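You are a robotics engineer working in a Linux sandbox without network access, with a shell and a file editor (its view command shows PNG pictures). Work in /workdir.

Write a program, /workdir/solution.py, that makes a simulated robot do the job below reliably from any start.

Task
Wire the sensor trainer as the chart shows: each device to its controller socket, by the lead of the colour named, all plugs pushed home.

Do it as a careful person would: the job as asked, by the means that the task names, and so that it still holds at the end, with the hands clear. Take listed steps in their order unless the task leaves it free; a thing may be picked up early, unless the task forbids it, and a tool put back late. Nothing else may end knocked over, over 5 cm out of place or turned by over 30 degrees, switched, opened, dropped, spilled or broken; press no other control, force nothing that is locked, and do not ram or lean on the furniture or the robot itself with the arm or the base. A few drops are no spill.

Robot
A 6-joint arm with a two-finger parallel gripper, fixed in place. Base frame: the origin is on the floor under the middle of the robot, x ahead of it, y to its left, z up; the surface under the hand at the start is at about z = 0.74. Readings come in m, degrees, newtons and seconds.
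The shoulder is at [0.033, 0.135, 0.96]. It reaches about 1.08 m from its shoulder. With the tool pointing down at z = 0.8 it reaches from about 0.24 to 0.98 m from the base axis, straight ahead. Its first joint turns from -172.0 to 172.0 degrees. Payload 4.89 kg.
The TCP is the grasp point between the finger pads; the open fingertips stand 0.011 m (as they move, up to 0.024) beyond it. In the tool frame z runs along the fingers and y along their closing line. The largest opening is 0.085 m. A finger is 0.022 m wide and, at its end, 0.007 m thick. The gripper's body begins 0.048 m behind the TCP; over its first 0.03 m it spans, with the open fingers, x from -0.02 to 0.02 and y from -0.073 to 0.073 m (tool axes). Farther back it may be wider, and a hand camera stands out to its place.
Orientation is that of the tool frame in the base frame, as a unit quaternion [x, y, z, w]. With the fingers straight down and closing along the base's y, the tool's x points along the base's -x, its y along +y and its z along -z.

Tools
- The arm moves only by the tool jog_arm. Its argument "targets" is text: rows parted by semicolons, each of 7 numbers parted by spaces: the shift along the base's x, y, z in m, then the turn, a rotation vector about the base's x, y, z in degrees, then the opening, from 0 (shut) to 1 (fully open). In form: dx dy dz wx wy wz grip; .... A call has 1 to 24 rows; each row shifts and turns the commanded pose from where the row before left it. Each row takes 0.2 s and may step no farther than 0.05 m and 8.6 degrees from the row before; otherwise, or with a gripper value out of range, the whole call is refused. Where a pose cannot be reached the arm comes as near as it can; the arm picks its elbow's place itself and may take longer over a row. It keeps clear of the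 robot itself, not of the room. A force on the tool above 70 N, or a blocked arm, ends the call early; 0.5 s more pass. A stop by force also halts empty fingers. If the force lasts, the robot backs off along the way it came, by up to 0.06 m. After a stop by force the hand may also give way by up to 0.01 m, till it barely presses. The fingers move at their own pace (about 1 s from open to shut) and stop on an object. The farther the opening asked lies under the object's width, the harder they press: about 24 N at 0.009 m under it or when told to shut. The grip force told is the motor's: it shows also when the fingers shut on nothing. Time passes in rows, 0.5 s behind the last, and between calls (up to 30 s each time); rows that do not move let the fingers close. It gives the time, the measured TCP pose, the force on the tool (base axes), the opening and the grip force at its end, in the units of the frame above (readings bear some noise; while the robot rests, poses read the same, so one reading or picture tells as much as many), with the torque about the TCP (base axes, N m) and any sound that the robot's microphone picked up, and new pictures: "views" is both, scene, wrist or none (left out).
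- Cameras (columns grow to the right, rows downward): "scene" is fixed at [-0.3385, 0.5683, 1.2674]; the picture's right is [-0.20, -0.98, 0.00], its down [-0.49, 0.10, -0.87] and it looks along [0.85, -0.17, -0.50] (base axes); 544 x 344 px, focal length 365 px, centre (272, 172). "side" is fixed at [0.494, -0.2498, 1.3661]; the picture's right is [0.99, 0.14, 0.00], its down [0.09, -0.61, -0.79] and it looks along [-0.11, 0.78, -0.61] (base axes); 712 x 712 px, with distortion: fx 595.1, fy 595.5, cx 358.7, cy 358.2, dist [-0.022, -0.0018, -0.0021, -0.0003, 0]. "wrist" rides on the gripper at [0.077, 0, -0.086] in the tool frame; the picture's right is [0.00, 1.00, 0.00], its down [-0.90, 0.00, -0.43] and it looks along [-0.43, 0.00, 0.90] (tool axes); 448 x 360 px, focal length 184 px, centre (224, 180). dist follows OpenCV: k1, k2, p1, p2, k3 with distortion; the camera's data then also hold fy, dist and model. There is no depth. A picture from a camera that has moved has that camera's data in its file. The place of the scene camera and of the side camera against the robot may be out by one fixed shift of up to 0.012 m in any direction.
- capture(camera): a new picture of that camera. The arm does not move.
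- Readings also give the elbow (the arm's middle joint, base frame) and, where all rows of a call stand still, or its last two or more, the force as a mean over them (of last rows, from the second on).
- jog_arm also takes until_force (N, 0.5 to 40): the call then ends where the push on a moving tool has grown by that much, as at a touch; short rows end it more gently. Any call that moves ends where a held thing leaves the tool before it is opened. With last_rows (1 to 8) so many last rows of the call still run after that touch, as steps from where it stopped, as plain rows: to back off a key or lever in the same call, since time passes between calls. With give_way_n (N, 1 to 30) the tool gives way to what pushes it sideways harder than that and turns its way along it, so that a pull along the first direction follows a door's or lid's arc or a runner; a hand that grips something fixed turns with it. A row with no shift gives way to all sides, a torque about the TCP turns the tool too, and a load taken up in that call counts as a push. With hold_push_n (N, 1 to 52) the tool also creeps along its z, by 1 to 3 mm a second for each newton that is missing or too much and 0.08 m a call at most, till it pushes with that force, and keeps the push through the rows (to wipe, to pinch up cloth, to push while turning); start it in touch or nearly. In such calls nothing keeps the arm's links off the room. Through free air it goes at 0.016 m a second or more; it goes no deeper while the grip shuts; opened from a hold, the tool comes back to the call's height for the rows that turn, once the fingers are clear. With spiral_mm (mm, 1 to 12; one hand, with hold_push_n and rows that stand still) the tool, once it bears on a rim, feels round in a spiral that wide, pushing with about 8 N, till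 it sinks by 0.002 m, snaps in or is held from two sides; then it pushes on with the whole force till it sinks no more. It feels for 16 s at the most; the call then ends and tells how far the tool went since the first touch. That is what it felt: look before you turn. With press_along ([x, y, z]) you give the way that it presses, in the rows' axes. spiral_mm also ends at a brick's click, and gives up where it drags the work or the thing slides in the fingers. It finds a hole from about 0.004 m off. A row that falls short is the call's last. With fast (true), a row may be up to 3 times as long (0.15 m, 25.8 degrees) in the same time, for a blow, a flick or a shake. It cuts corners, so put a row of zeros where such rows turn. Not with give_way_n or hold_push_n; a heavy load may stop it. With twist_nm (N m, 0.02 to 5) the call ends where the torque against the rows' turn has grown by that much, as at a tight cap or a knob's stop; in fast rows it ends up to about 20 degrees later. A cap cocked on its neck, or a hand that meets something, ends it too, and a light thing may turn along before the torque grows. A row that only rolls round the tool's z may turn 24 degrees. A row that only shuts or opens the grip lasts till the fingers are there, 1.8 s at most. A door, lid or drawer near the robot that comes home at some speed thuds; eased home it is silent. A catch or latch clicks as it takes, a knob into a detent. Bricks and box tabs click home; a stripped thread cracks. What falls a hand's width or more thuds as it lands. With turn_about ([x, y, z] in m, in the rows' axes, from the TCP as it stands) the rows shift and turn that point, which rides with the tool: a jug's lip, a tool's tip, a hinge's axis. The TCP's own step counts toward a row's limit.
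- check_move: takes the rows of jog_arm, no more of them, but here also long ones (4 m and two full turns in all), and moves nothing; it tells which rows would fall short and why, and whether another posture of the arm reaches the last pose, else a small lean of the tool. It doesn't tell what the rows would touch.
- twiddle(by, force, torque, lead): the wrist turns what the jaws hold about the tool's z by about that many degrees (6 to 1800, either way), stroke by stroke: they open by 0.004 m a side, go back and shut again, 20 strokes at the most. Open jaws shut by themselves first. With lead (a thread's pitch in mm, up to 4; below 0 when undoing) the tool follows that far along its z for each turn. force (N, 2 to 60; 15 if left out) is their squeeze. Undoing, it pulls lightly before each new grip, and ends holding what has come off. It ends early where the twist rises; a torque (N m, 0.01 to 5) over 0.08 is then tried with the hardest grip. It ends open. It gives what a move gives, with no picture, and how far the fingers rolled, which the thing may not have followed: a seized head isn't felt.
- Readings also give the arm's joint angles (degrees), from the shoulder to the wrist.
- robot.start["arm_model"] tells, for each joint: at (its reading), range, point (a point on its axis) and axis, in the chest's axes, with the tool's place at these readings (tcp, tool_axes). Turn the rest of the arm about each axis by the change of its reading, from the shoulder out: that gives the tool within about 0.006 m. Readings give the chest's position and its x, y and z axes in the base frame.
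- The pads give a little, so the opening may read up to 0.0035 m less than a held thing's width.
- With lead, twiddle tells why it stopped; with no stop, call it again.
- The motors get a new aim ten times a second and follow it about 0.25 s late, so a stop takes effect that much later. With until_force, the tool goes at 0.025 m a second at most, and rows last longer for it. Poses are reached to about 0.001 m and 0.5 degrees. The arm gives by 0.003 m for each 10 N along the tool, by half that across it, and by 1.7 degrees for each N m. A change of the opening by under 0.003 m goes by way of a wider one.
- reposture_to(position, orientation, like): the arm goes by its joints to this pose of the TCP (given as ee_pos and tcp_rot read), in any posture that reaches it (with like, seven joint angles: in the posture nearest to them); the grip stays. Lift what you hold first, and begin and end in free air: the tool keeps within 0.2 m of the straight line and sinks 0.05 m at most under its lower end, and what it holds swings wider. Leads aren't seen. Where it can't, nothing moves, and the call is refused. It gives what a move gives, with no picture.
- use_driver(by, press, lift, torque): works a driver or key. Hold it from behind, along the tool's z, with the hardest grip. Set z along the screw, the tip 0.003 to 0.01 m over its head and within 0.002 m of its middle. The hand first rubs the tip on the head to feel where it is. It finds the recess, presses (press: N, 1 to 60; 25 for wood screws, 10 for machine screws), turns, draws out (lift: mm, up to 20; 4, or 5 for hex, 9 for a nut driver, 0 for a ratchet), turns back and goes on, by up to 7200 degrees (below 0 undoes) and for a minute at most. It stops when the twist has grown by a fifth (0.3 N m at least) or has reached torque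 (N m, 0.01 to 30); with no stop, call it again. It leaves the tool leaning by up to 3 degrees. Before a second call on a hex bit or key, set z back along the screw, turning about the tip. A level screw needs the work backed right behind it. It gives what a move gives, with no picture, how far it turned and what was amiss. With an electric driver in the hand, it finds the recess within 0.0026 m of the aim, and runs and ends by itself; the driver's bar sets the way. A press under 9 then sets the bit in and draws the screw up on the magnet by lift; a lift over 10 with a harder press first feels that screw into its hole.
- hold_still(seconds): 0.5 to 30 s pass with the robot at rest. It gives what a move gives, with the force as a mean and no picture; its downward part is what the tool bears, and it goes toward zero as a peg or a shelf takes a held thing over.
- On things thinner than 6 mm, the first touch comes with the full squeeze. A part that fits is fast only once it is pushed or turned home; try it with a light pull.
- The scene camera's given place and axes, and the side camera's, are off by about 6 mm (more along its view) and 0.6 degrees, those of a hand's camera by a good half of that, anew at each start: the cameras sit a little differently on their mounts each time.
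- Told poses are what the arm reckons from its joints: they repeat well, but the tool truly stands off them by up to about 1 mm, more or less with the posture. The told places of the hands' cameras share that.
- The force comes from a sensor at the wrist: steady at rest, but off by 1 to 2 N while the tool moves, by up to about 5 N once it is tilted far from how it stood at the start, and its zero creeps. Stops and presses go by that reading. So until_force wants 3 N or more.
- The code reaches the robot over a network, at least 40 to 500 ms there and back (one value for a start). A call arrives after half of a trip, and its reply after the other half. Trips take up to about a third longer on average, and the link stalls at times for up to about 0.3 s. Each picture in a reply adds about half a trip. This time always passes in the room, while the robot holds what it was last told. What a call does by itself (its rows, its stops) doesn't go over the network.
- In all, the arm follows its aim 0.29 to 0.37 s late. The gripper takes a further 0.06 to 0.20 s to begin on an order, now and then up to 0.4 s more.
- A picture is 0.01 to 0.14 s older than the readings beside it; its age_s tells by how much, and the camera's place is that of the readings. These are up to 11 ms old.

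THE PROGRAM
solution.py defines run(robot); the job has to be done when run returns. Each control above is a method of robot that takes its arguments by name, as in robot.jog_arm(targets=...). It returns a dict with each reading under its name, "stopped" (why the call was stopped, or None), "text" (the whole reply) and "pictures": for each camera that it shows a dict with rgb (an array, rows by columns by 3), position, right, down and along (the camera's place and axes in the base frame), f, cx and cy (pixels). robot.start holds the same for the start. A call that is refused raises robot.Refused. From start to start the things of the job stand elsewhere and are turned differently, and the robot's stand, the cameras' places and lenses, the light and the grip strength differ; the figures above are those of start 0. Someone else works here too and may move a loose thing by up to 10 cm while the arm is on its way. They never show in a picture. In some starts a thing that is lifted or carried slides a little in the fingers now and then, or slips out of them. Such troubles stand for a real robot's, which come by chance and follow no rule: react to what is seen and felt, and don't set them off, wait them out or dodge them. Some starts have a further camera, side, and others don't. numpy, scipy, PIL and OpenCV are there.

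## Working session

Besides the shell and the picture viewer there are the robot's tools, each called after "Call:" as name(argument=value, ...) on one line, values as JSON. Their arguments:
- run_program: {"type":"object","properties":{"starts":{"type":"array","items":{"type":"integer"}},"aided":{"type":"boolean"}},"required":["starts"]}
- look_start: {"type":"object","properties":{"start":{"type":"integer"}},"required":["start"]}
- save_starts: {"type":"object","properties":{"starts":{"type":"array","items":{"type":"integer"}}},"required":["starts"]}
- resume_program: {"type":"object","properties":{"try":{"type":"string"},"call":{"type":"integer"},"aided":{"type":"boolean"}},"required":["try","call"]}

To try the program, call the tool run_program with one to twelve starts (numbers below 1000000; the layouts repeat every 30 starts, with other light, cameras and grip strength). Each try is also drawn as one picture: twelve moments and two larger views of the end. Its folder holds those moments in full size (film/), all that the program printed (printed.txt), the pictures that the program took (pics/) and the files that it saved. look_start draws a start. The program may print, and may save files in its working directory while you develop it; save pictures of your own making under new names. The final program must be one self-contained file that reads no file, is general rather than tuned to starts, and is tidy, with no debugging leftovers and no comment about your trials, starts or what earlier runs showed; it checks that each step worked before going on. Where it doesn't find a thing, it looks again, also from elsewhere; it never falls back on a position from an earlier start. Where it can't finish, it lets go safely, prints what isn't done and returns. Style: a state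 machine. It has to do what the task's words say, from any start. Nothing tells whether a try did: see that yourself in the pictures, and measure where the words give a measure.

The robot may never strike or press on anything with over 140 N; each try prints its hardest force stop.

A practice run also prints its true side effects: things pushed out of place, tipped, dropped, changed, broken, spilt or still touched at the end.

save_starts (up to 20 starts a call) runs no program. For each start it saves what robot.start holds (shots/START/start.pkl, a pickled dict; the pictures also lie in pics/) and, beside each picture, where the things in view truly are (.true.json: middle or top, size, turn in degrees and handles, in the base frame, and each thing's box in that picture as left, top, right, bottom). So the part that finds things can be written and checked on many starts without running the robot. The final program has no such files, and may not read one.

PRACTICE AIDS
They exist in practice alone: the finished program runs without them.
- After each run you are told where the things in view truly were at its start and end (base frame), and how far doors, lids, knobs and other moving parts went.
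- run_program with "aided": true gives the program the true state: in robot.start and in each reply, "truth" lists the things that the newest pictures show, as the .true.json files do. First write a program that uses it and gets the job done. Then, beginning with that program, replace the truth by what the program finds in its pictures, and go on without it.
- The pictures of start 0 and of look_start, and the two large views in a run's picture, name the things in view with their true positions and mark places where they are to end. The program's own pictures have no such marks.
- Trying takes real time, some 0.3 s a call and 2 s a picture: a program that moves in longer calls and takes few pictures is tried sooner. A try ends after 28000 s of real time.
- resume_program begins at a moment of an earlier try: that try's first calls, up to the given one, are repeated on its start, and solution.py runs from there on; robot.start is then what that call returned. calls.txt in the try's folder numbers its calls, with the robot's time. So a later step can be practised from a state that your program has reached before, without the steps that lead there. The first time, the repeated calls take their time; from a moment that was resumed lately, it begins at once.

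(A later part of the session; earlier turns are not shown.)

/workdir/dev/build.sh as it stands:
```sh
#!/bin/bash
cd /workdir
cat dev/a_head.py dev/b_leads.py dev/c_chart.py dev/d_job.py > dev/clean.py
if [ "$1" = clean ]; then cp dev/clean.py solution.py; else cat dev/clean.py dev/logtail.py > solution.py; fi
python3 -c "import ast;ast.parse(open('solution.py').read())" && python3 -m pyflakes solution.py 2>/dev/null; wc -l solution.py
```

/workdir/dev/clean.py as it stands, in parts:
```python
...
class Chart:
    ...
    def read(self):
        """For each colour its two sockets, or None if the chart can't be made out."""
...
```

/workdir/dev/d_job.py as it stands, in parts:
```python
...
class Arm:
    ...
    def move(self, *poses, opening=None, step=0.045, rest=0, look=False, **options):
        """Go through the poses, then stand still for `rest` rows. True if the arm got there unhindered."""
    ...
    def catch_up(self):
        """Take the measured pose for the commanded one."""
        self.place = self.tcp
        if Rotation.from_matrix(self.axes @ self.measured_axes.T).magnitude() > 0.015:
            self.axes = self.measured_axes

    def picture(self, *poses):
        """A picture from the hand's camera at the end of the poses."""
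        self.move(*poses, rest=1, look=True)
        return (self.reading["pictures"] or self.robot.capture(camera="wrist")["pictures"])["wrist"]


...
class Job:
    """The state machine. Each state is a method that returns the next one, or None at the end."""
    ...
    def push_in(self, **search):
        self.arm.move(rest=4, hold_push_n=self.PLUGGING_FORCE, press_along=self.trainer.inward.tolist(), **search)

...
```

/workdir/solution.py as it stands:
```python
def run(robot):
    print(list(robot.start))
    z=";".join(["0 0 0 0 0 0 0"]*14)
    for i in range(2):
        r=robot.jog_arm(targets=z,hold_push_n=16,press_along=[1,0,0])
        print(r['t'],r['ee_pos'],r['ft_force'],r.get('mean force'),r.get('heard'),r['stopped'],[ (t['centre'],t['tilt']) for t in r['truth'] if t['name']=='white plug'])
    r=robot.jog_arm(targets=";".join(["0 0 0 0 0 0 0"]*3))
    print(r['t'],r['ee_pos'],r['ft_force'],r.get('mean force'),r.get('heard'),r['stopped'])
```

```bash
cd /workdir && grep -E "^   #(8[4-9]|9[0-9]|10[0-3]) " runs/012_start47/trace.txt | sed 's/in row.*aske\?//' | cut -c1-200; grep -h "seated" runs/012_start*/trace.txt | awk '{print $NF}' | sort -n | uniq -c | tr '\n' ';'
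```

```text
   #84 pick_up t=225 (239.7 -112.3 81.3) F(0.8 -0.7 0.4) w27.6 v   
   #85 grip t=226 (240.6 -111.6 56.2) F(0.9 -0.4 0.4) w27.6    (242 -101 7 y-12 t90) (277 -76 7 y1 t90)
   #86 grip t=228 (240.5 -111.7 34.5) F(0.6 -0.4 0.6) w27.6 u   (242 -101 7 y-12 t90) (277 -76 7 y1 t90)
   #87 grip t=230 (240.5 -111.7 26.2) F(0.7 -0.5 1.2) w27.6 u   (242 -101 7 y-12 t90) (277 -76 7 y1 t90)
   #88 grip t=231 (240.3 -111.7 27.2) F(1.0 -0.7 0.7) w28.1    (242 -101 7 y-12 t90) (277 -76 7 y1 t90)
   #89 grip t=232 (240.3 -111.6 27.3) F(1.1 -0.4 0.2) w14.9    (242 -102 8 y-9 t91) (277 -76 7 y1 t90)
   #90 lift_lead t=235 (262.5 -118.1 249.7) F(0.5 0.1 -0.3) w14.9    (262 -103 233 y0 t106) (289 -74 7 y7 t90)
   #91 lift_lead t=238 (276.3 -99.6 529.3) F(0.6 0.9 0.4) w13.9    (276 -78 517 y-17 t125) (287 -95 102 y154 t10)
   #92 lay_mate t=243 (0.3 -58.8 529.4) F(1.0 0.4 0.4) w13.9    (0 -37 516 y-17 t125) (34 -82 103 y157 t9)
   #93 lay_mate t=248 (-58.4 -142.2 253.0) F(1.7 -0.3 -0.3) w13.9    (-58 -127 233 y-7 t103) (14 -109 7 y-11 t90)
   #94 lay_mate t=252 (-248.8 -99.7 120.0) F(0.5 -0.9 -0.2) w13.9    (-249 -90 97 y-1 t91) (1 -105 7 y-44 t90)
   #95 plug_in t=255 (-248.8 -45.0 70.9) F(0.7 -0.4 0.1) w13.9    (-249 -35 48 y-1 t91) (0 -105 7 y-51 t90)
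   #96 plug_in t=257 (-248.0 -32.8 71.4) F(1.0 -2.3 -0.1) w13.9 u   (-248 -23 48 y-1 t91) (-1 -105 7 y-53 t90)
   #97 plug_in t=259 (-247.8 -29.3 71.8) F(2.8 -7.1 2.1) w13.9 hp   (-248 -19 49 y-2 t93) (-1 -105 7 y-54 t90)
   #98 plug_in t=260 (-248.4 -41.8 70.5) F(0.8 -0.2 -0.4) w13.9    (-249 -32 48 y-2 t93) (-2 -105 7 y-57 t90)
   #99 plug_in t=262 (-247.4 -31.3 70.8) F(1.1 0.4 -0.6) w13.9 u   (-247 -21 48 y-2 t95) (-2 -105 7 y-57 t90)
   #100 plug_in t=280 (-247.6 -26.8 76.9) F(1.1 -8.0 0.7) w13.9 hps   (-247 -18 52 y2 t85) (-2 -105 7 y-57 t90)
   #101 plug_in t=282 (-248.1 -42.2 71.3) F(0.2 0.1 -0.5) w13.9    (-248 -33 47 y2 t85) (-3 -105 7 y-58 t90)
   #102 set_down t=284 (-212.4 -78.9 58.4) F(0.9 -0.4 -0.4) w13.9    (-213 -70 34 y1 t86) (-3 -106 7 y-51 t90)
   #103 set_down t=286 (-212.6 -78.5 31.9) F(0.2 -0.0 0.0) w13.9 u   (-213 -69 8 y0 t88) (-3 -106 7 y-51 t90)
      1 -16.8;      6 -16.3;     21 -15.8;     35 -15.3;      2 -15.2;     38 -14.8;      5 -14.4;     33 -14.3;      4 -14.1;     31 -13.8;      4 -13.7;      1 -13.4;     17 -13.3;      3 -12.8;
```

```bash
cd /workdir && python3 - <<'E'
s=open('dev/d_job.py').read()
s=s.replace("self.arm.move(rest=4, hold_push_n","self.arm.move(rest=16, hold_push_n")
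s=s.replace('''        self.move(*poses, rest=1, look=True)
''','''        self.move(*poses, rest=1, look=True)
        self.catch_up()
''')
open('dev/d_job.py','w').write(s)
E
cat > dev/chaos.py <<'E'


_plain_run = run


class _Chaos:
    """Practice only: drops plugs and leaves some half seated."""
    def __init__(self, robot):
        self._r = robot; self.start = robot.start; self.Refused = robot.Refused
        self.rng = np.random.default_rng(int(abs(robot.start["ee_pos"][0]) * 1e4 + robot.start["pictures"]["wrist"]["rgb"].sum() % 1000))
        self.drops = 0; self.halves = 0
    def __getattr__(self, name):
        return getattr(self._r, name)
    def jog_arm(self, **k):
        rows = k["targets"].split(";")
        held = float(rows[0].split()[-1]) == 0 and len(rows) > 3
        if held and "hold_push_n" not in k and "until_force" not in k and self.drops < 3 and self.rng.random() < 0.09:
            self.drops += 1
            n = self.rng.integers(1, len(rows))
            self._r.jog_arm(targets=";".join(rows[:n]))
            self._r.jog_arm(targets="0 0 0 0 0 0 0.3")
            r = self._r.jog_arm(targets="0 0 0 0 0 0 0")
            r["stopped"] = "in row 1: CHAOS drop"; print("CHAOS drop at", r["ee_pos"])
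            return r
        r = self._r.jog_arm(**k)
        if "hold_push_n" in k and "snap" in str(r.get("heard")) and self.halves < 2 and self.rng.random() < 0.15:
            self.halves += 1
            d = self.rng.uniform(0.0065, 0.010)
            v = -np.array(k["press_along"]) * d / 4
            r = self._r.jog_arm(targets=";".join(["%f %f 0 0 0 0 0" % (v[0], v[1])] * 4)); print("CHAOS half seated", round(d, 4), r.get("heard"))
            r["heard"] = "snap"
        return r


def run(robot):
    chaos = _Chaos(robot)
    if chaos.rng.random() < 0.5:
        orig = Job.choose_for_half_wired; left = [2]; which = chaos.rng.integers(0, 5); seen = []
        def f(self, colour, empty, filled):
            if colour not in seen: seen.append(colour)
            if seen.index(colour) == which and left[0]:
                left[0] -= 1; print("CHAOS ungraspable"); self.mishaps += self.survey.loose[colour] * 2
            return orig(self, colour, empty, filled)
        Job.choose_for_half_wired = f
    _plain_run(chaos)
E
dev/build.sh; cat dev/chaos.py >> solution.py
cat > dev/sum.sh <<'E'
#!/bin/bash
for d in /workdir/runs/$1_start*; do echo "== $(basename $d): $(tail -1 $d/trace.txt | cut -c1-90) ($(grep -c '^   #' $d/trace.txt) calls)"; grep -E "slipped|resist|did not|could not|not where|Refused|CRASH|Unplug|Pressing|come out|CHAOS" $d/trace.txt | grep -v "^   #" | cut -c1-100 | uniq -c | head -${2:-20}; done
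E
chmod +x dev/sum.sh
```

```text
1267 solution.py
```

Call:
run_program(starts=[50,51,53,57,59,52,33,31,35,39], aided=true)

```text
start 50: the program ran to its end; ended at 984 s after 411 calls; force stops 0; side effects: none; picture: runs/014_start50/film.png
truly, at the start (base frame, m): yellow lead middle [0.728, -0.15, 0.743]; yellow plug middle [0.815, -0.064, 0.747], turned -62.0 degrees; yellow plug middle [0.848, -0.123, 0.747], turned -62.0 degrees; green lead middle [0.691, 0.236, 0.743]; green plug middle [0.814, 0.223, 0.747], turned -112.0 degrees; green plug middle [0.789, 0.16, 0.747], turned -112.0 degrees; blue lead middle [0.734, -0.25, 0.743]; blue plug middle [0.833, -0.177, 0.747], turned -69.0 degrees; blue plug middle [0.857, -0.24, 0.747], turned -69.0 degrees; red lead middle [0.749, 0.019, 0.743]; red plug middle [0.86, 0.072, 0.747], turned -81.0 degrees; red plug middle [0.871, 0.004, 0.747], turned -81.0 degrees; white lead middle [0.697, -0.362, 0.743]; white plug middle [0.818, -0.339, 0.747], turned -95.0 degrees; white plug middle [0.812, -0.407, 0.747], turned -95.0 degrees
truly, at the end (base frame, m): yellow lead middle [0.781, 0.076, 0.771]; yellow plug middle [0.885, 0.19, 0.79], turned -90.0 degrees; yellow plug middle [0.885, -0.036, 0.79], turned -90.0 degrees; green lead middle [0.788, 0.001, 0.77]; green plug middle [0.885, -0.12, 0.79], turned 90.0 degrees; green plug middle [0.885, 0.128, 0.79], turned -89.0 degrees; blue lead middle [0.77, 0.038, 0.764]; blue plug middle [0.885, 0.066, 0.79], turned -90.0 degrees; blue plug middle [0.885, 0.006, 0.79], turned -90.0 degrees; red lead middle [0.778, -0.265, 0.769]; red plug middle [0.885, -0.162, 0.79], turned -90.0 degrees; red plug middle [0.885, -0.368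, 0.79], turned -90.0 degrees; white lead middle [0.777, -0.281, 0.764]; white plug middle [0.885, -0.306, 0.79], turned -91.0 degrees; white plug middle [0.885, -0.246, 0.79], turned -90.0 degrees; wiring chart middle [1.12, 0.019, 0.873], turned -80.0 degrees
real 999 s; All leads are wired as the chart shows.

start 51: the program ran to its end; ended at 721 s after 296 calls; force stops 0; side effects: none; picture: runs/014_start51/film.png
truly, at the start (base frame, m): yellow lead middle [0.669, -0.109, 0.743]; yellow plug middle [0.778, -0.057, 0.747], turned -81.0 degrees; yellow plug middle [0.792, -0.122, 0.747], turned -78.0 degrees; green lead middle [0.532, 0.144, 0.74]; green plug middle [0.65, 0.18, 0.747], turned -89.0 degrees; green plug middle [0.651, 0.113, 0.747], turned -89.0 degrees; blue lead middle [0.616, -0.217, 0.743]; blue plug middle [0.738, -0.193, 0.747], turned -91.0 degrees; blue plug middle [0.731, -0.259, 0.747], turned -97.0 degrees; red lead middle [0.585, 0.032, 0.743]; red plug middle [0.706, 0.057, 0.747], turned -94.0 degrees; red plug middle [0.701, -0.01, 0.747], turned -94.0 degrees; white lead middle [0.621, -0.354, 0.743]; white plug middle [0.743, -0.336, 0.747], turned -98.0 degrees; white plug middle [0.734, -0.404, 0.747], turned -98.0 degrees
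truly, at the end (base frame, m): yellow lead middle [0.732, 0.08, 0.77]; yellow plug middle [0.835, 0.19, 0.79], turned -90.0 degrees; yellow plug middle [0.834, -0.036, 0.791], turned -92.0 degrees; green lead middle [0.736, -0.005, 0.784]; green plug middle [0.835, -0.12, 0.79], turned 90.0 degrees; green plug middle [0.835, 0.128, 0.79], turned -89.0 degrees; blue lead middle [0.737, 0.004, 0.769]; blue plug middle [0.835, 0.066, 0.79], turned -90.0 degrees; blue plug middle [0.834, 0.006, 0.789], turned -90.0 degrees; red lead middle [0.735, -0.259, 0.774]; red plug middle [0.835, -0.368, 0.79], turned -91.0 degrees; red plug middle [0.833, -0.162, 0.79], turned 88.0 degrees; white lead middle [0.72, -0.28, 0.766]; white plug middle [0.835, -0.246, 0.79], turned -90.0 degrees; white plug middle [0.835, -0.306, 0.79], turned -90.0 degrees; red tape gun middle [0.739, 0.444, 0.769], turned 10.0 degrees
real 815 s; All leads are wired as the chart shows.

start 53: the program ran to its end; ended at 720 s after 291 calls; force stops 0; side effects: none; picture: runs/014_start53/film.png
truly, at the start (base frame, m): yellow lead middle [0.507, 0.015, 0.743]; yellow plug middle [0.627, 0.041, 0.747], turned -94.0 degrees; yellow plug middle [0.623, -0.027, 0.747], turned -94.0 degrees; green lead middle [0.48, 0.336, 0.743]; green plug middle [0.602, 0.321, 0.747], turned -113.0 degrees; green plug middle [0.575, 0.258, 0.747], turned -113.0 degrees; blue lead middle [0.538, -0.093, 0.743]; blue plug middle [0.661, -0.102, 0.747], turned -110.0 degrees; blue plug middle [0.637, -0.166, 0.747], turned -110.0 degrees; red lead middle [0.5, 0.173, 0.743]; red plug middle [0.621, 0.2, 0.747], turned -94.0 degrees; red plug middle [0.616, 0.132, 0.747], turned -94.0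 degrees; white lead middle [0.422, -0.276, 0.743]; white plug middle [0.507, -0.187, 0.747], turned -59.0 degrees; white plug middle [0.541, -0.245, 0.747], turned -59.0 degrees
truly, at the end (base frame, m): yellow lead middle [0.582, 0.179, 0.77]; yellow plug middle [0.685, 0.29, 0.79], turned -90.0 degrees; yellow plug middle [0.684, 0.064, 0.791], turned -91.0 degrees; green lead middle [0.59, 0.1, 0.777]; green plug middle [0.685, -0.02, 0.79], turned 89.0 degrees; green plug middle [0.685, 0.228, 0.79], turned -90.0 degrees; blue lead middle [0.577, 0.145, 0.763]; blue plug middle [0.684, 0.106, 0.789], turned -89.0 degrees; blue plug middle [0.685, 0.166, 0.79], turned -90.0 degrees; red lead middle [0.578, -0.165, 0.774]; red plug middle [0.685, -0.268, 0.79], turned 90.0 degrees; red plug middle [0.683, -0.062, 0.79], turned 90.0 degrees; white lead middle [0.57, -0.176, 0.766]; white plug middle [0.685, -0.146, 0.79], turned -90.0 degrees; white plug middle [0.685, -0.206, 0.79], turned -90.0 degrees; red tape gun middle [0.589, 0.544, 0.769], turned 10.0 degrees
real 789 s; All leads are wired as the chart shows.

start 57: the program ran to its end; ended at 1143 s after 535 calls; force stops 0; side effects: none; picture: runs/014_start57/film.png
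truly, at the start (base frame, m): yellow lead middle [0.535, -0.011, 0.743]; yellow plug middle [0.652, 0.026, 0.747], turned -88.0 degrees; yellow plug middle [0.654, -0.042, 0.747], turned -88.0 degrees; green lead middle [0.552, 0.295, 0.743]; green plug middle [0.668, 0.335, 0.747], turned -87.0 degrees; green plug middle [0.672, 0.267, 0.747], turned -87.0 degrees; blue lead middle [0.541, -0.147, 0.743]; blue plug middle [0.654, -0.102, 0.747], turned -82.0 degrees; blue plug middle [0.664, -0.169, 0.747], turned -82.0 degrees; red lead middle [0.49, 0.171, 0.743]; red plug middle [0.613, 0.162, 0.747], turned -110.0 degrees; red plug middle [0.589, 0.098, 0.747], turned -110.0 degrees; white lead middle [0.398, -0.213, 0.741]; white plug middle [0.519, -0.193, 0.747], turned -97.0 degrees; white plug middle [0.511, -0.26, 0.747], turned -97.0 degrees
truly, at the end (base frame, m): yellow lead middle [0.505, 0.424, 0.743]; yellow plug middle [0.628, 0.44, 0.747], turned -95.0 degrees; yellow plug middle [0.616, 0.371, 0.747], turned -99.0 degrees; green lead middle [0.564, 0.11, 0.755]; green plug middle [0.641, 0.014, 0.747], turned -150.0 degrees; green plug middle [0.619, 0.013, 0.747], turned -136.0 degrees; blue lead middle [0.578, 0.131, 0.763]; blue plug middle [0.685, 0.106, 0.79], turned -90.0 degrees; blue plug middle [0.685, 0.166, 0.79], turned -90.0 degrees; red lead middle [0.581, -0.162, 0.772]; red plug middle [0.685, -0.268, 0.79], turned -90.0 degrees; red plug middle [0.685, -0.062, 0.79], turned 92.0 degrees; white lead middle [0.579, -0.155, 0.771]; white plug middle [0.684, -0.206, 0.79], turned -90.0 degrees; white plug middle [0.685, -0.146, 0.79], turned -90.0 degrees; red tape gun middle [0.589, 0.544, 0.769], turned 10.0 degrees
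real 1133 s; Not done: the yellow lead into LIGHT SENSOR, the yellow lead into IN 2, the green lead into START BUTTON, the green lead into IN 4

start 59: the program ran to its end; ended at 1303 s after 545 calls; force stops 0; side effects: none; picture: runs/014_start59/film.png
truly, at the start (base frame, m): yellow lead middle [0.597, -0.13, 0.743]; yellow plug middle [0.687, -0.046, 0.747], turned -63.0 degrees; yellow plug middle [0.718, -0.107, 0.747], turned -63.0 degrees; green lead middle [0.64, 0.145, 0.744]; green plug middle [0.758, 0.198, 0.747], turned -80.0 degrees; green plug middle [0.755, 0.132, 0.747], turned -79.0 degrees; blue lead middle [0.63, -0.292, 0.743]; blue plug middle [0.721, -0.21, 0.747], turned -64.0 degrees; blue plug middle [0.751, -0.271, 0.747], turned -64.0 degrees; red lead middle [0.631, 0.072, 0.744]; red plug middle [0.747, 0.084, 0.747], turned -104.0 degrees; red plug middle [0.747, 0.015, 0.747], turned -100.0 degrees; white lead middle [0.645, -0.404, 0.743]; white plug middle [0.754, -0.347, 0.747], turned -79.0 degrees; white plug middle [0.767, -0.414, 0.747], turned -79.0 degrees
truly, at the end (base frame, m): yellow lead middle [0.654, 0.335, 0.743]; yellow plug middle [0.733, 0.253, 0.747], turned -156.0 degrees; yellow plug middle [0.714, 0.227, 0.747], turned -140.0 degrees; green lead middle [0.603, 0.164, 0.743]; green plug middle [0.727, 0.17, 0.747], turned -96.0 degrees; green plug middle [0.712, 0.129, 0.747], turned -90.0 degrees; blue lead middle [0.67, 0.033, 0.764]; blue plug middle [0.785, 0.066, 0.79], turned -90.0 degrees; blue plug middle [0.785, 0.006, 0.79], turned -90.0 degrees; red lead middle [0.641, -0.049, 0.748]; red plug middle [0.706, -0.136, 0.747], turned -160.0 degrees; red plug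 middle [0.701, -0.16, 0.747], turned -139.0 degrees; white lead middle [0.677, -0.283, 0.767]; white plug middle [0.785, -0.306, 0.79], turned -90.0 degrees; white plug middle [0.785, -0.246, 0.79], turned -90.0 degrees; red tape gun middle [0.689, 0.444, 0.769], turned 10.0 degrees
real 1204 s; Not done: the yellow lead into LIGHT SENSOR, the yellow lead into IN 2, the green lead into START BUTTON, the green lead into IN 4, the red lead into SIGNAL LAMP, the red lead into OUT 1

start 52: the program ran to its end; ended at 754 s after 306 calls; force stops 0; side effects: none; picture: runs/014_start52/film.png
truly, at the start (base frame, m): yellow lead middle [0.594, -0.038, 0.743]; yellow plug middle [0.719, -0.012, 0.747], turned -87.0 degrees; yellow plug middle [0.704, -0.072, 0.747], turned -92.0 degrees; green lead middle [0.548, 0.191, 0.743]; green plug middle [0.634, 0.288, 0.747], turned -55.0 degrees; green plug middle [0.661, 0.224, 0.747], turned -57.0 degrees; blue lead middle [0.601, -0.127, 0.743]; blue plug middle [0.725, -0.135, 0.747], turned -103.0 degrees; blue plug middle [0.7, -0.198, 0.747], turned -112.0 degrees; red lead middle [0.545, 0.074, 0.743]; red plug middle [0.639, 0.139, 0.747], turned -72.0 degrees; red plug middle [0.674, 0.089, 0.747], turned -77.0 degrees; white lead middle [0.601, -0.342, 0.743]; white plug middle [0.708, -0.28, 0.747], turned -76.0 degrees; white plug middle [0.724, -0.346, 0.747], turned -76.0 degrees; red tape gun middle [0.639, 0.494, 0.769], turned 10.0 degrees
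truly, at the end (base frame, m): yellow lead middle [0.632, 0.13, 0.77]; yellow plug middle [0.735, 0.24, 0.79], turned -91.0 degrees; yellow plug middle [0.734, 0.014, 0.791], turned -92.0 degrees; green lead middle [0.638, 0.049, 0.783]; green plug middle [0.735, -0.07, 0.79], turned 89.0 degrees; green plug middle [0.735, 0.178, 0.791], turned -91.0 degrees; blue lead middle [0.627, 0.08, 0.764]; blue plug middle [0.735, 0.056, 0.79], turned -90.0 degrees; blue plug middle [0.735, 0.116, 0.79], turned -90.0 degrees; red lead middle [0.629, -0.213, 0.766]; red plug middle [0.735, -0.112, 0.79], turned -90.0 degrees; red plug middle [0.735, -0.318, 0.79], turned -90.0 degrees; white lead middle [0.62, -0.23, 0.767]; white plug middle [0.735, -0.196, 0.79], turned -90.0 degrees; white plug middle [0.735, -0.256, 0.79], turned -90.0 degrees; red tape gun middle [0.639, 0.494, 0.769], turned 10.0 degrees
real 847 s; All leads are wired as the chart shows.

start 33: the program ran to its end; ended at 676 s after 265 calls; force stops 0; side effects: none; picture: runs/014_start33/film.png
truly, at the start (base frame, m): yellow lead middle [0.583, -0.137, 0.745]; yellow plug middle [0.697, -0.1, 0.747], turned -86.0 degrees; yellow plug middle [0.702, -0.168, 0.747], turned -85.0 degrees; green lead middle [0.577, 0.233, 0.743]; green plug middle [0.699, 0.247, 0.747], turned -100.0 degrees; green plug middle [0.688, 0.18, 0.747], turned -100.0 degrees; blue lead middle [0.53, -0.034, 0.743]; blue plug middle [0.652, -0.049, 0.747], turned -113.0 degrees; blue plug middle [0.626, -0.111, 0.747], turned -113.0 degrees; red lead middle [0.579, 0.062, 0.743]; red plug middle [0.694, 0.107, 0.747], turned -85.0 degrees; red plug middle [0.7, 0.039, 0.747], turned -85.0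 degrees; white lead middle [0.498, -0.173, 0.743]; white plug middle [0.621, -0.163, 0.747], turned -101.0 degrees; white plug middle [0.607, -0.23, 0.747], turned -101.0 degrees; red tape gun middle [0.639, 0.494, 0.769], turned 10.0 degrees
truly, at the end (base frame, m): yellow lead middle [0.63, 0.122, 0.776]; yellow plug middle [0.734, 0.014, 0.789], turned 89.0 degrees; yellow plug middle [0.735, 0.24, 0.79], turned 91.0 degrees; green lead middle [0.642, 0.05, 0.77]; green plug middle [0.735, -0.07, 0.79], turned 90.0 degrees; green plug middle [0.735, 0.178, 0.79], turned -90.0 degrees; blue lead middle [0.625, 0.091, 0.766]; blue plug middle [0.734, 0.056, 0.789], turned -89.0 degrees; blue plug middle [0.735, 0.116, 0.79], turned -90.0 degrees; red lead middle [0.635, -0.209, 0.777]; red plug middle [0.734, -0.318, 0.791], turned -89.0 degrees; red plug middle [0.735, -0.112, 0.79], turned 91.0 degrees; white lead middle [0.62, -0.23, 0.766]; white plug middle [0.735, -0.196, 0.79], turned -90.0 degrees; white plug middle [0.735, -0.256, 0.79], turned -90.0 degrees; wiring chart middle [0.973, 0.056, 0.873], turned -98.0 degrees
real 752 s; All leads are wired as the chart shows.

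start 31: the program ran to its end; ended at 774 s after 286 calls; force stops 0; side effects: none; picture: runs/014_start31/film.png
truly, at the start (base frame, m): yellow lead middle [0.455, -0.397, 0.743]; yellow plug middle [0.543, -0.483, 0.747], turned -150.0 degrees; yellow plug middle [0.484, -0.517, 0.747], turned -150.0 degrees; green lead middle [0.673, -0.136, 0.743]; green plug middle [0.729, -0.245, 0.747], turned -169.0 degrees; green plug middle [0.662, -0.259, 0.747], turned -169.0 degrees; blue lead middle [0.241, -0.509, 0.743]; blue plug middle [0.364, -0.518, 0.747], turned -111.0 degrees; blue plug middle [0.34, -0.582, 0.747], turned -110.0 degrees; red lead middle [0.376, -0.284, 0.743]; red plug middle [0.467, -0.367, 0.747], turned -148.0 degrees; red plug middle [0.409, -0.403, 0.747], turned -149.0 degrees; white lead middle [0.175, -0.532, 0.745]; white plug middle [0.276, -0.601, 0.747], turned -136.0 degrees; white plug middle [0.227, -0.644, 0.747], turned -142.0 degrees
truly, at the end (base frame, m): yellow lead middle [0.569, -0.329, 0.78]; yellow plug middle [0.565, -0.474, 0.79], turned 45.0 degrees; yellow plug middle [0.725, -0.315, 0.79], turned -135.0 degrees; green lead middle [0.52, -0.38, 0.778]; green plug middle [0.505, -0.534, 0.79], turned 45.0 degrees; green plug middle [0.68, -0.358, 0.791], turned -134.0 degrees; blue lead middle [0.537, -0.34, 0.765]; blue plug middle [0.637, -0.402, 0.79], turned -135.0 degrees; blue plug middle [0.594, -0.445, 0.79], turned -135.0 degrees; red lead middle [0.328, -0.56, 0.766]; red plug middle [0.475, -0.563, 0.79], turned -135.0 degrees; red plug middle [0.329, -0.708, 0.79], turned -136.0 degrees; white lead middle [0.312, -0.565, 0.765]; white plug middle [0.416, -0.623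, 0.791], turned -134.0 degrees; white plug middle [0.373, -0.665, 0.789], turned -134.0 degrees; red tape gun middle [0.836, -0.067, 0.769], turned -35.0 degrees
real 901 s; All leads are wired as the chart shows.

start 35: the program ran to its end; ended at 675 s after 274 calls; force stops 0; side effects: none; picture: runs/014_start35/film.png
truly, at the start (base frame, m): yellow lead middle [0.62, -0.003, 0.743]; yellow plug middle [0.738, -0.017, 0.747], turned -112.0 degrees; yellow plug middle [0.726, -0.063, 0.747], turned -105.0 degrees; green lead middle [0.639, 0.23, 0.743]; green plug middle [0.762, 0.24, 0.747], turned -101.0 degrees; green plug middle [0.748, 0.173, 0.747], turned -101.0 degrees; blue lead middle [0.699, -0.118, 0.743]; blue plug middle [0.816, -0.154, 0.747], turned -123.0 degrees; blue plug middle [0.78, -0.211, 0.747], turned -123.0 degrees; red lead middle [0.694, -0.003, 0.745]; red plug middle [0.805, 0.045, 0.747], turned -84.0 degrees; red plug middle [0.818, -0.024, 0.747], turned -86.0 degrees; white lead middle [0.721, -0.386, 0.743]; white plug middle [0.821, -0.314, 0.747], turned -70.0 degrees; white plug middle [0.844, -0.378, 0.747], turned -70.0 degrees
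truly, at the end (base frame, m): yellow lead middle [0.731, 0.128, 0.77]; yellow plug middle [0.834, 0.24, 0.791], turned -87.0 degrees; yellow plug middle [0.835, 0.014, 0.79], turned -90.0 degrees; green lead middle [0.735, 0.055, 0.768]; green plug middle [0.834, 0.178, 0.788], turned -87.0 degrees; green plug middle [0.835, -0.07, 0.79], turned -90.0 degrees; blue lead middle [0.726, 0.08, 0.764]; blue plug middle [0.834, 0.056, 0.789], turned -89.0 degrees; blue plug middle [0.835, 0.116, 0.79], turned -90.0 degrees; red lead middle [0.728, -0.215, 0.77]; red plug middle [0.835, -0.112, 0.79], turned -90.0 degrees; red plug middle [0.835, -0.318, 0.79], turned -91.0 degrees; white lead middle [0.728, -0.232, 0.764]; white plug middle [0.835, -0.256, 0.79], turned -90.0 degrees; white plug middle [0.835, -0.196, 0.79], turned -90.0 degrees; red tape gun middle [0.739, 0.494, 0.769], turned 10.0 degrees
real 752 s; All leads are wired as the chart shows.

start 39: the program ran to its end; ended at 796 s after 286 calls; force stops 0; side effects: none; picture: runs/014_start39/film.png
truly, at the start (base frame, m): yellow lead middle [0.548, -0.176, 0.743]; yellow plug middle [0.642, -0.096, 0.747], turned -66.0 degrees; yellow plug middle [0.67, -0.158, 0.747], turned -66.0 degrees; green lead middle [0.508, 0.138, 0.743]; green plug middle [0.631, 0.144, 0.747], turned -103.0 degrees; green plug middle [0.615, 0.078, 0.747], turned -103.0 degrees; blue lead middle [0.578, -0.27, 0.744]; blue plug middle [0.688, -0.209, 0.747], turned -77.0 degrees; blue plug middle [0.698, -0.277, 0.747], turned -75.0 degrees; red lead middle [0.578, 0.029, 0.743]; red plug middle [0.696, 0.07, 0.747], turned -90.0 degrees; red plug middle [0.696, 0.002, 0.747], turned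 -90.0 degrees; white lead middle [0.574, -0.354, 0.744]; white plug middle [0.693, -0.39, 0.747], turned -121.0 degrees; white plug middle [0.654, -0.446, 0.747], turned -124.0 degrees
truly, at the end (base frame, m): yellow lead middle [0.629, 0.033, 0.782]; yellow plug middle [0.735, 0.14, 0.79], turned -89.0 degrees; yellow plug middle [0.735, -0.086, 0.79], turned -91.0 degrees; green lead middle [0.638, -0.045, 0.767]; green plug middle [0.735, -0.17, 0.79], turned 90.0 degrees; green plug middle [0.735, 0.078, 0.79], turned 90.0 degrees; blue lead middle [0.628, 0.012, 0.777]; blue plug middle [0.735, 0.016, 0.79], turned -90.0 degrees; blue plug middle [0.734, -0.044, 0.79], turned -90.0 degrees; red lead middle [0.635, -0.31, 0.773]; red plug middle [0.735, -0.418, 0.79], turned -89.0 degrees; red plug middle [0.735, -0.212, 0.79], turned 90.0 degrees; white lead middle [0.62, -0.332, 0.767]; white plug middle [0.735, -0.296, 0.79], turned -90.0 degrees; white plug middle [0.735, -0.356, 0.79], turned -89.0 degrees; red tape gun middle [0.639, 0.394, 0.769], turned 10.0 degrees
real 834 s; All leads are wired as the chart shows.
```

```bash
cd /workdir; ls dev tmp runs | head -120; wc -l dev/*.py; cat dev/build.sh; cat dev/sum.sh
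```

```text
dev:
a_head.py
b_leads.py
base.py
build.sh
c_chart.py
chaos.py
clean.py
d_job.py
data.py
exp1.py
exp2.py
exp3.py
geo.py
geo2.py
geo3.py
geo4.py
logtail.py
mont.py
p1.py
sum.sh
v1.py

runs:
002_start1
004_start0
005_start0
006_start0
006_start20
006_start25
006_start3
007_start1
007_start13
007_start14
007_start18
007_start2
007_start22
007_start24
007_start28
007_start4
007_start5
007_start6
007_start9
008_start0
008_start13
008_start9
010_start22
011_start30
011_start31
011_start33
011_start35
011_start36
011_start39
011_start43
011_start48
011_start54
011_start55
011_start56
011_start58
012_start32
012_start34
012_start37
012_start38
012_start40
012_start41
012_start42
012_start44
012_start45
012_start46
012_start47
012_start49
013_start32
014_start31
014_start33
014_start35
014_start39
014_start50
014_start51
014_start52
014_start53
014_start57
014_start59

tmp:
a.png
bp.py
cal_006_start0.pkl
cal_006_start20.pkl
cal_006_start25.pkl
cal_006_start3.pkl
cal_007_start1.pkl
cal_007_start13.pkl
cal_007_start14.pkl
cal_007_start18.pkl
cal_007_start2.pkl
cal_007_start22.pkl
cal_007_start24.pkl
cal_007_start28.pkl
cal_007_start4.pkl
cal_007_start5.pkl
cal_007_start6.pkl
cal_007_start9.pkl
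cal_008_start0.pkl
cal_008_start13.pkl
cal_008_start9.pkl
ch0.py
ch1.py
ch2.py
ch3.py
charts.pkl
d_job_v1.py
drift.py
ins.py
j.npy
j6.py
m.png
m2_18.png
m2_6.png
m_scene_0.png
m_scene_12.png
   274 dev/a_head.py
   337 dev/b_leads.py
    33 dev/base.py
   105 dev/c_chart.py
    45 dev/chaos.py
  1209 dev/clean.py
   493 dev/d_job.py
    17 dev/data.py
    55 dev/exp1.py
    27 dev/exp2.py
    61 dev/exp3.py
    21 dev/geo.py
    19 dev/geo2.py
    47 dev/geo3.py
    35 dev/geo4.py
    58 dev/logtail.py
    17 dev/mont.py
    96 dev/p1.py
   286 dev/v1.py
  3235 total
#!/bin/bash
cd /workdir
cat dev/a_head.py dev/b_leads.py dev/c_chart.py dev/d_job.py > dev/clean.py
if [ "$1" = clean ]; then cp dev/clean.py solution.py; else cat dev/clean.py dev/logtail.py > solution.py; fi
python3 -c "import ast;ast.parse(open('solution.py').read())" && python3 -m pyflakes solution.py 2>/dev/null; wc -l solution.py
#!/bin/bash
for d in /workdir/runs/$1_start*; do echo "== $(basename $d): $(tail -1 $d/trace.txt | cut -c1-90) ($(grep -c '^   #' $d/trace.txt) calls)"; grep -E "slipped|resist|did not|could not|not where|Refused|CRASH|Unplug|Pressing|come out|CHAOS" $d/trace.txt | grep -v "^   #" | cut -c1-100 | uniq -c | head -${2:-20}; done
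```

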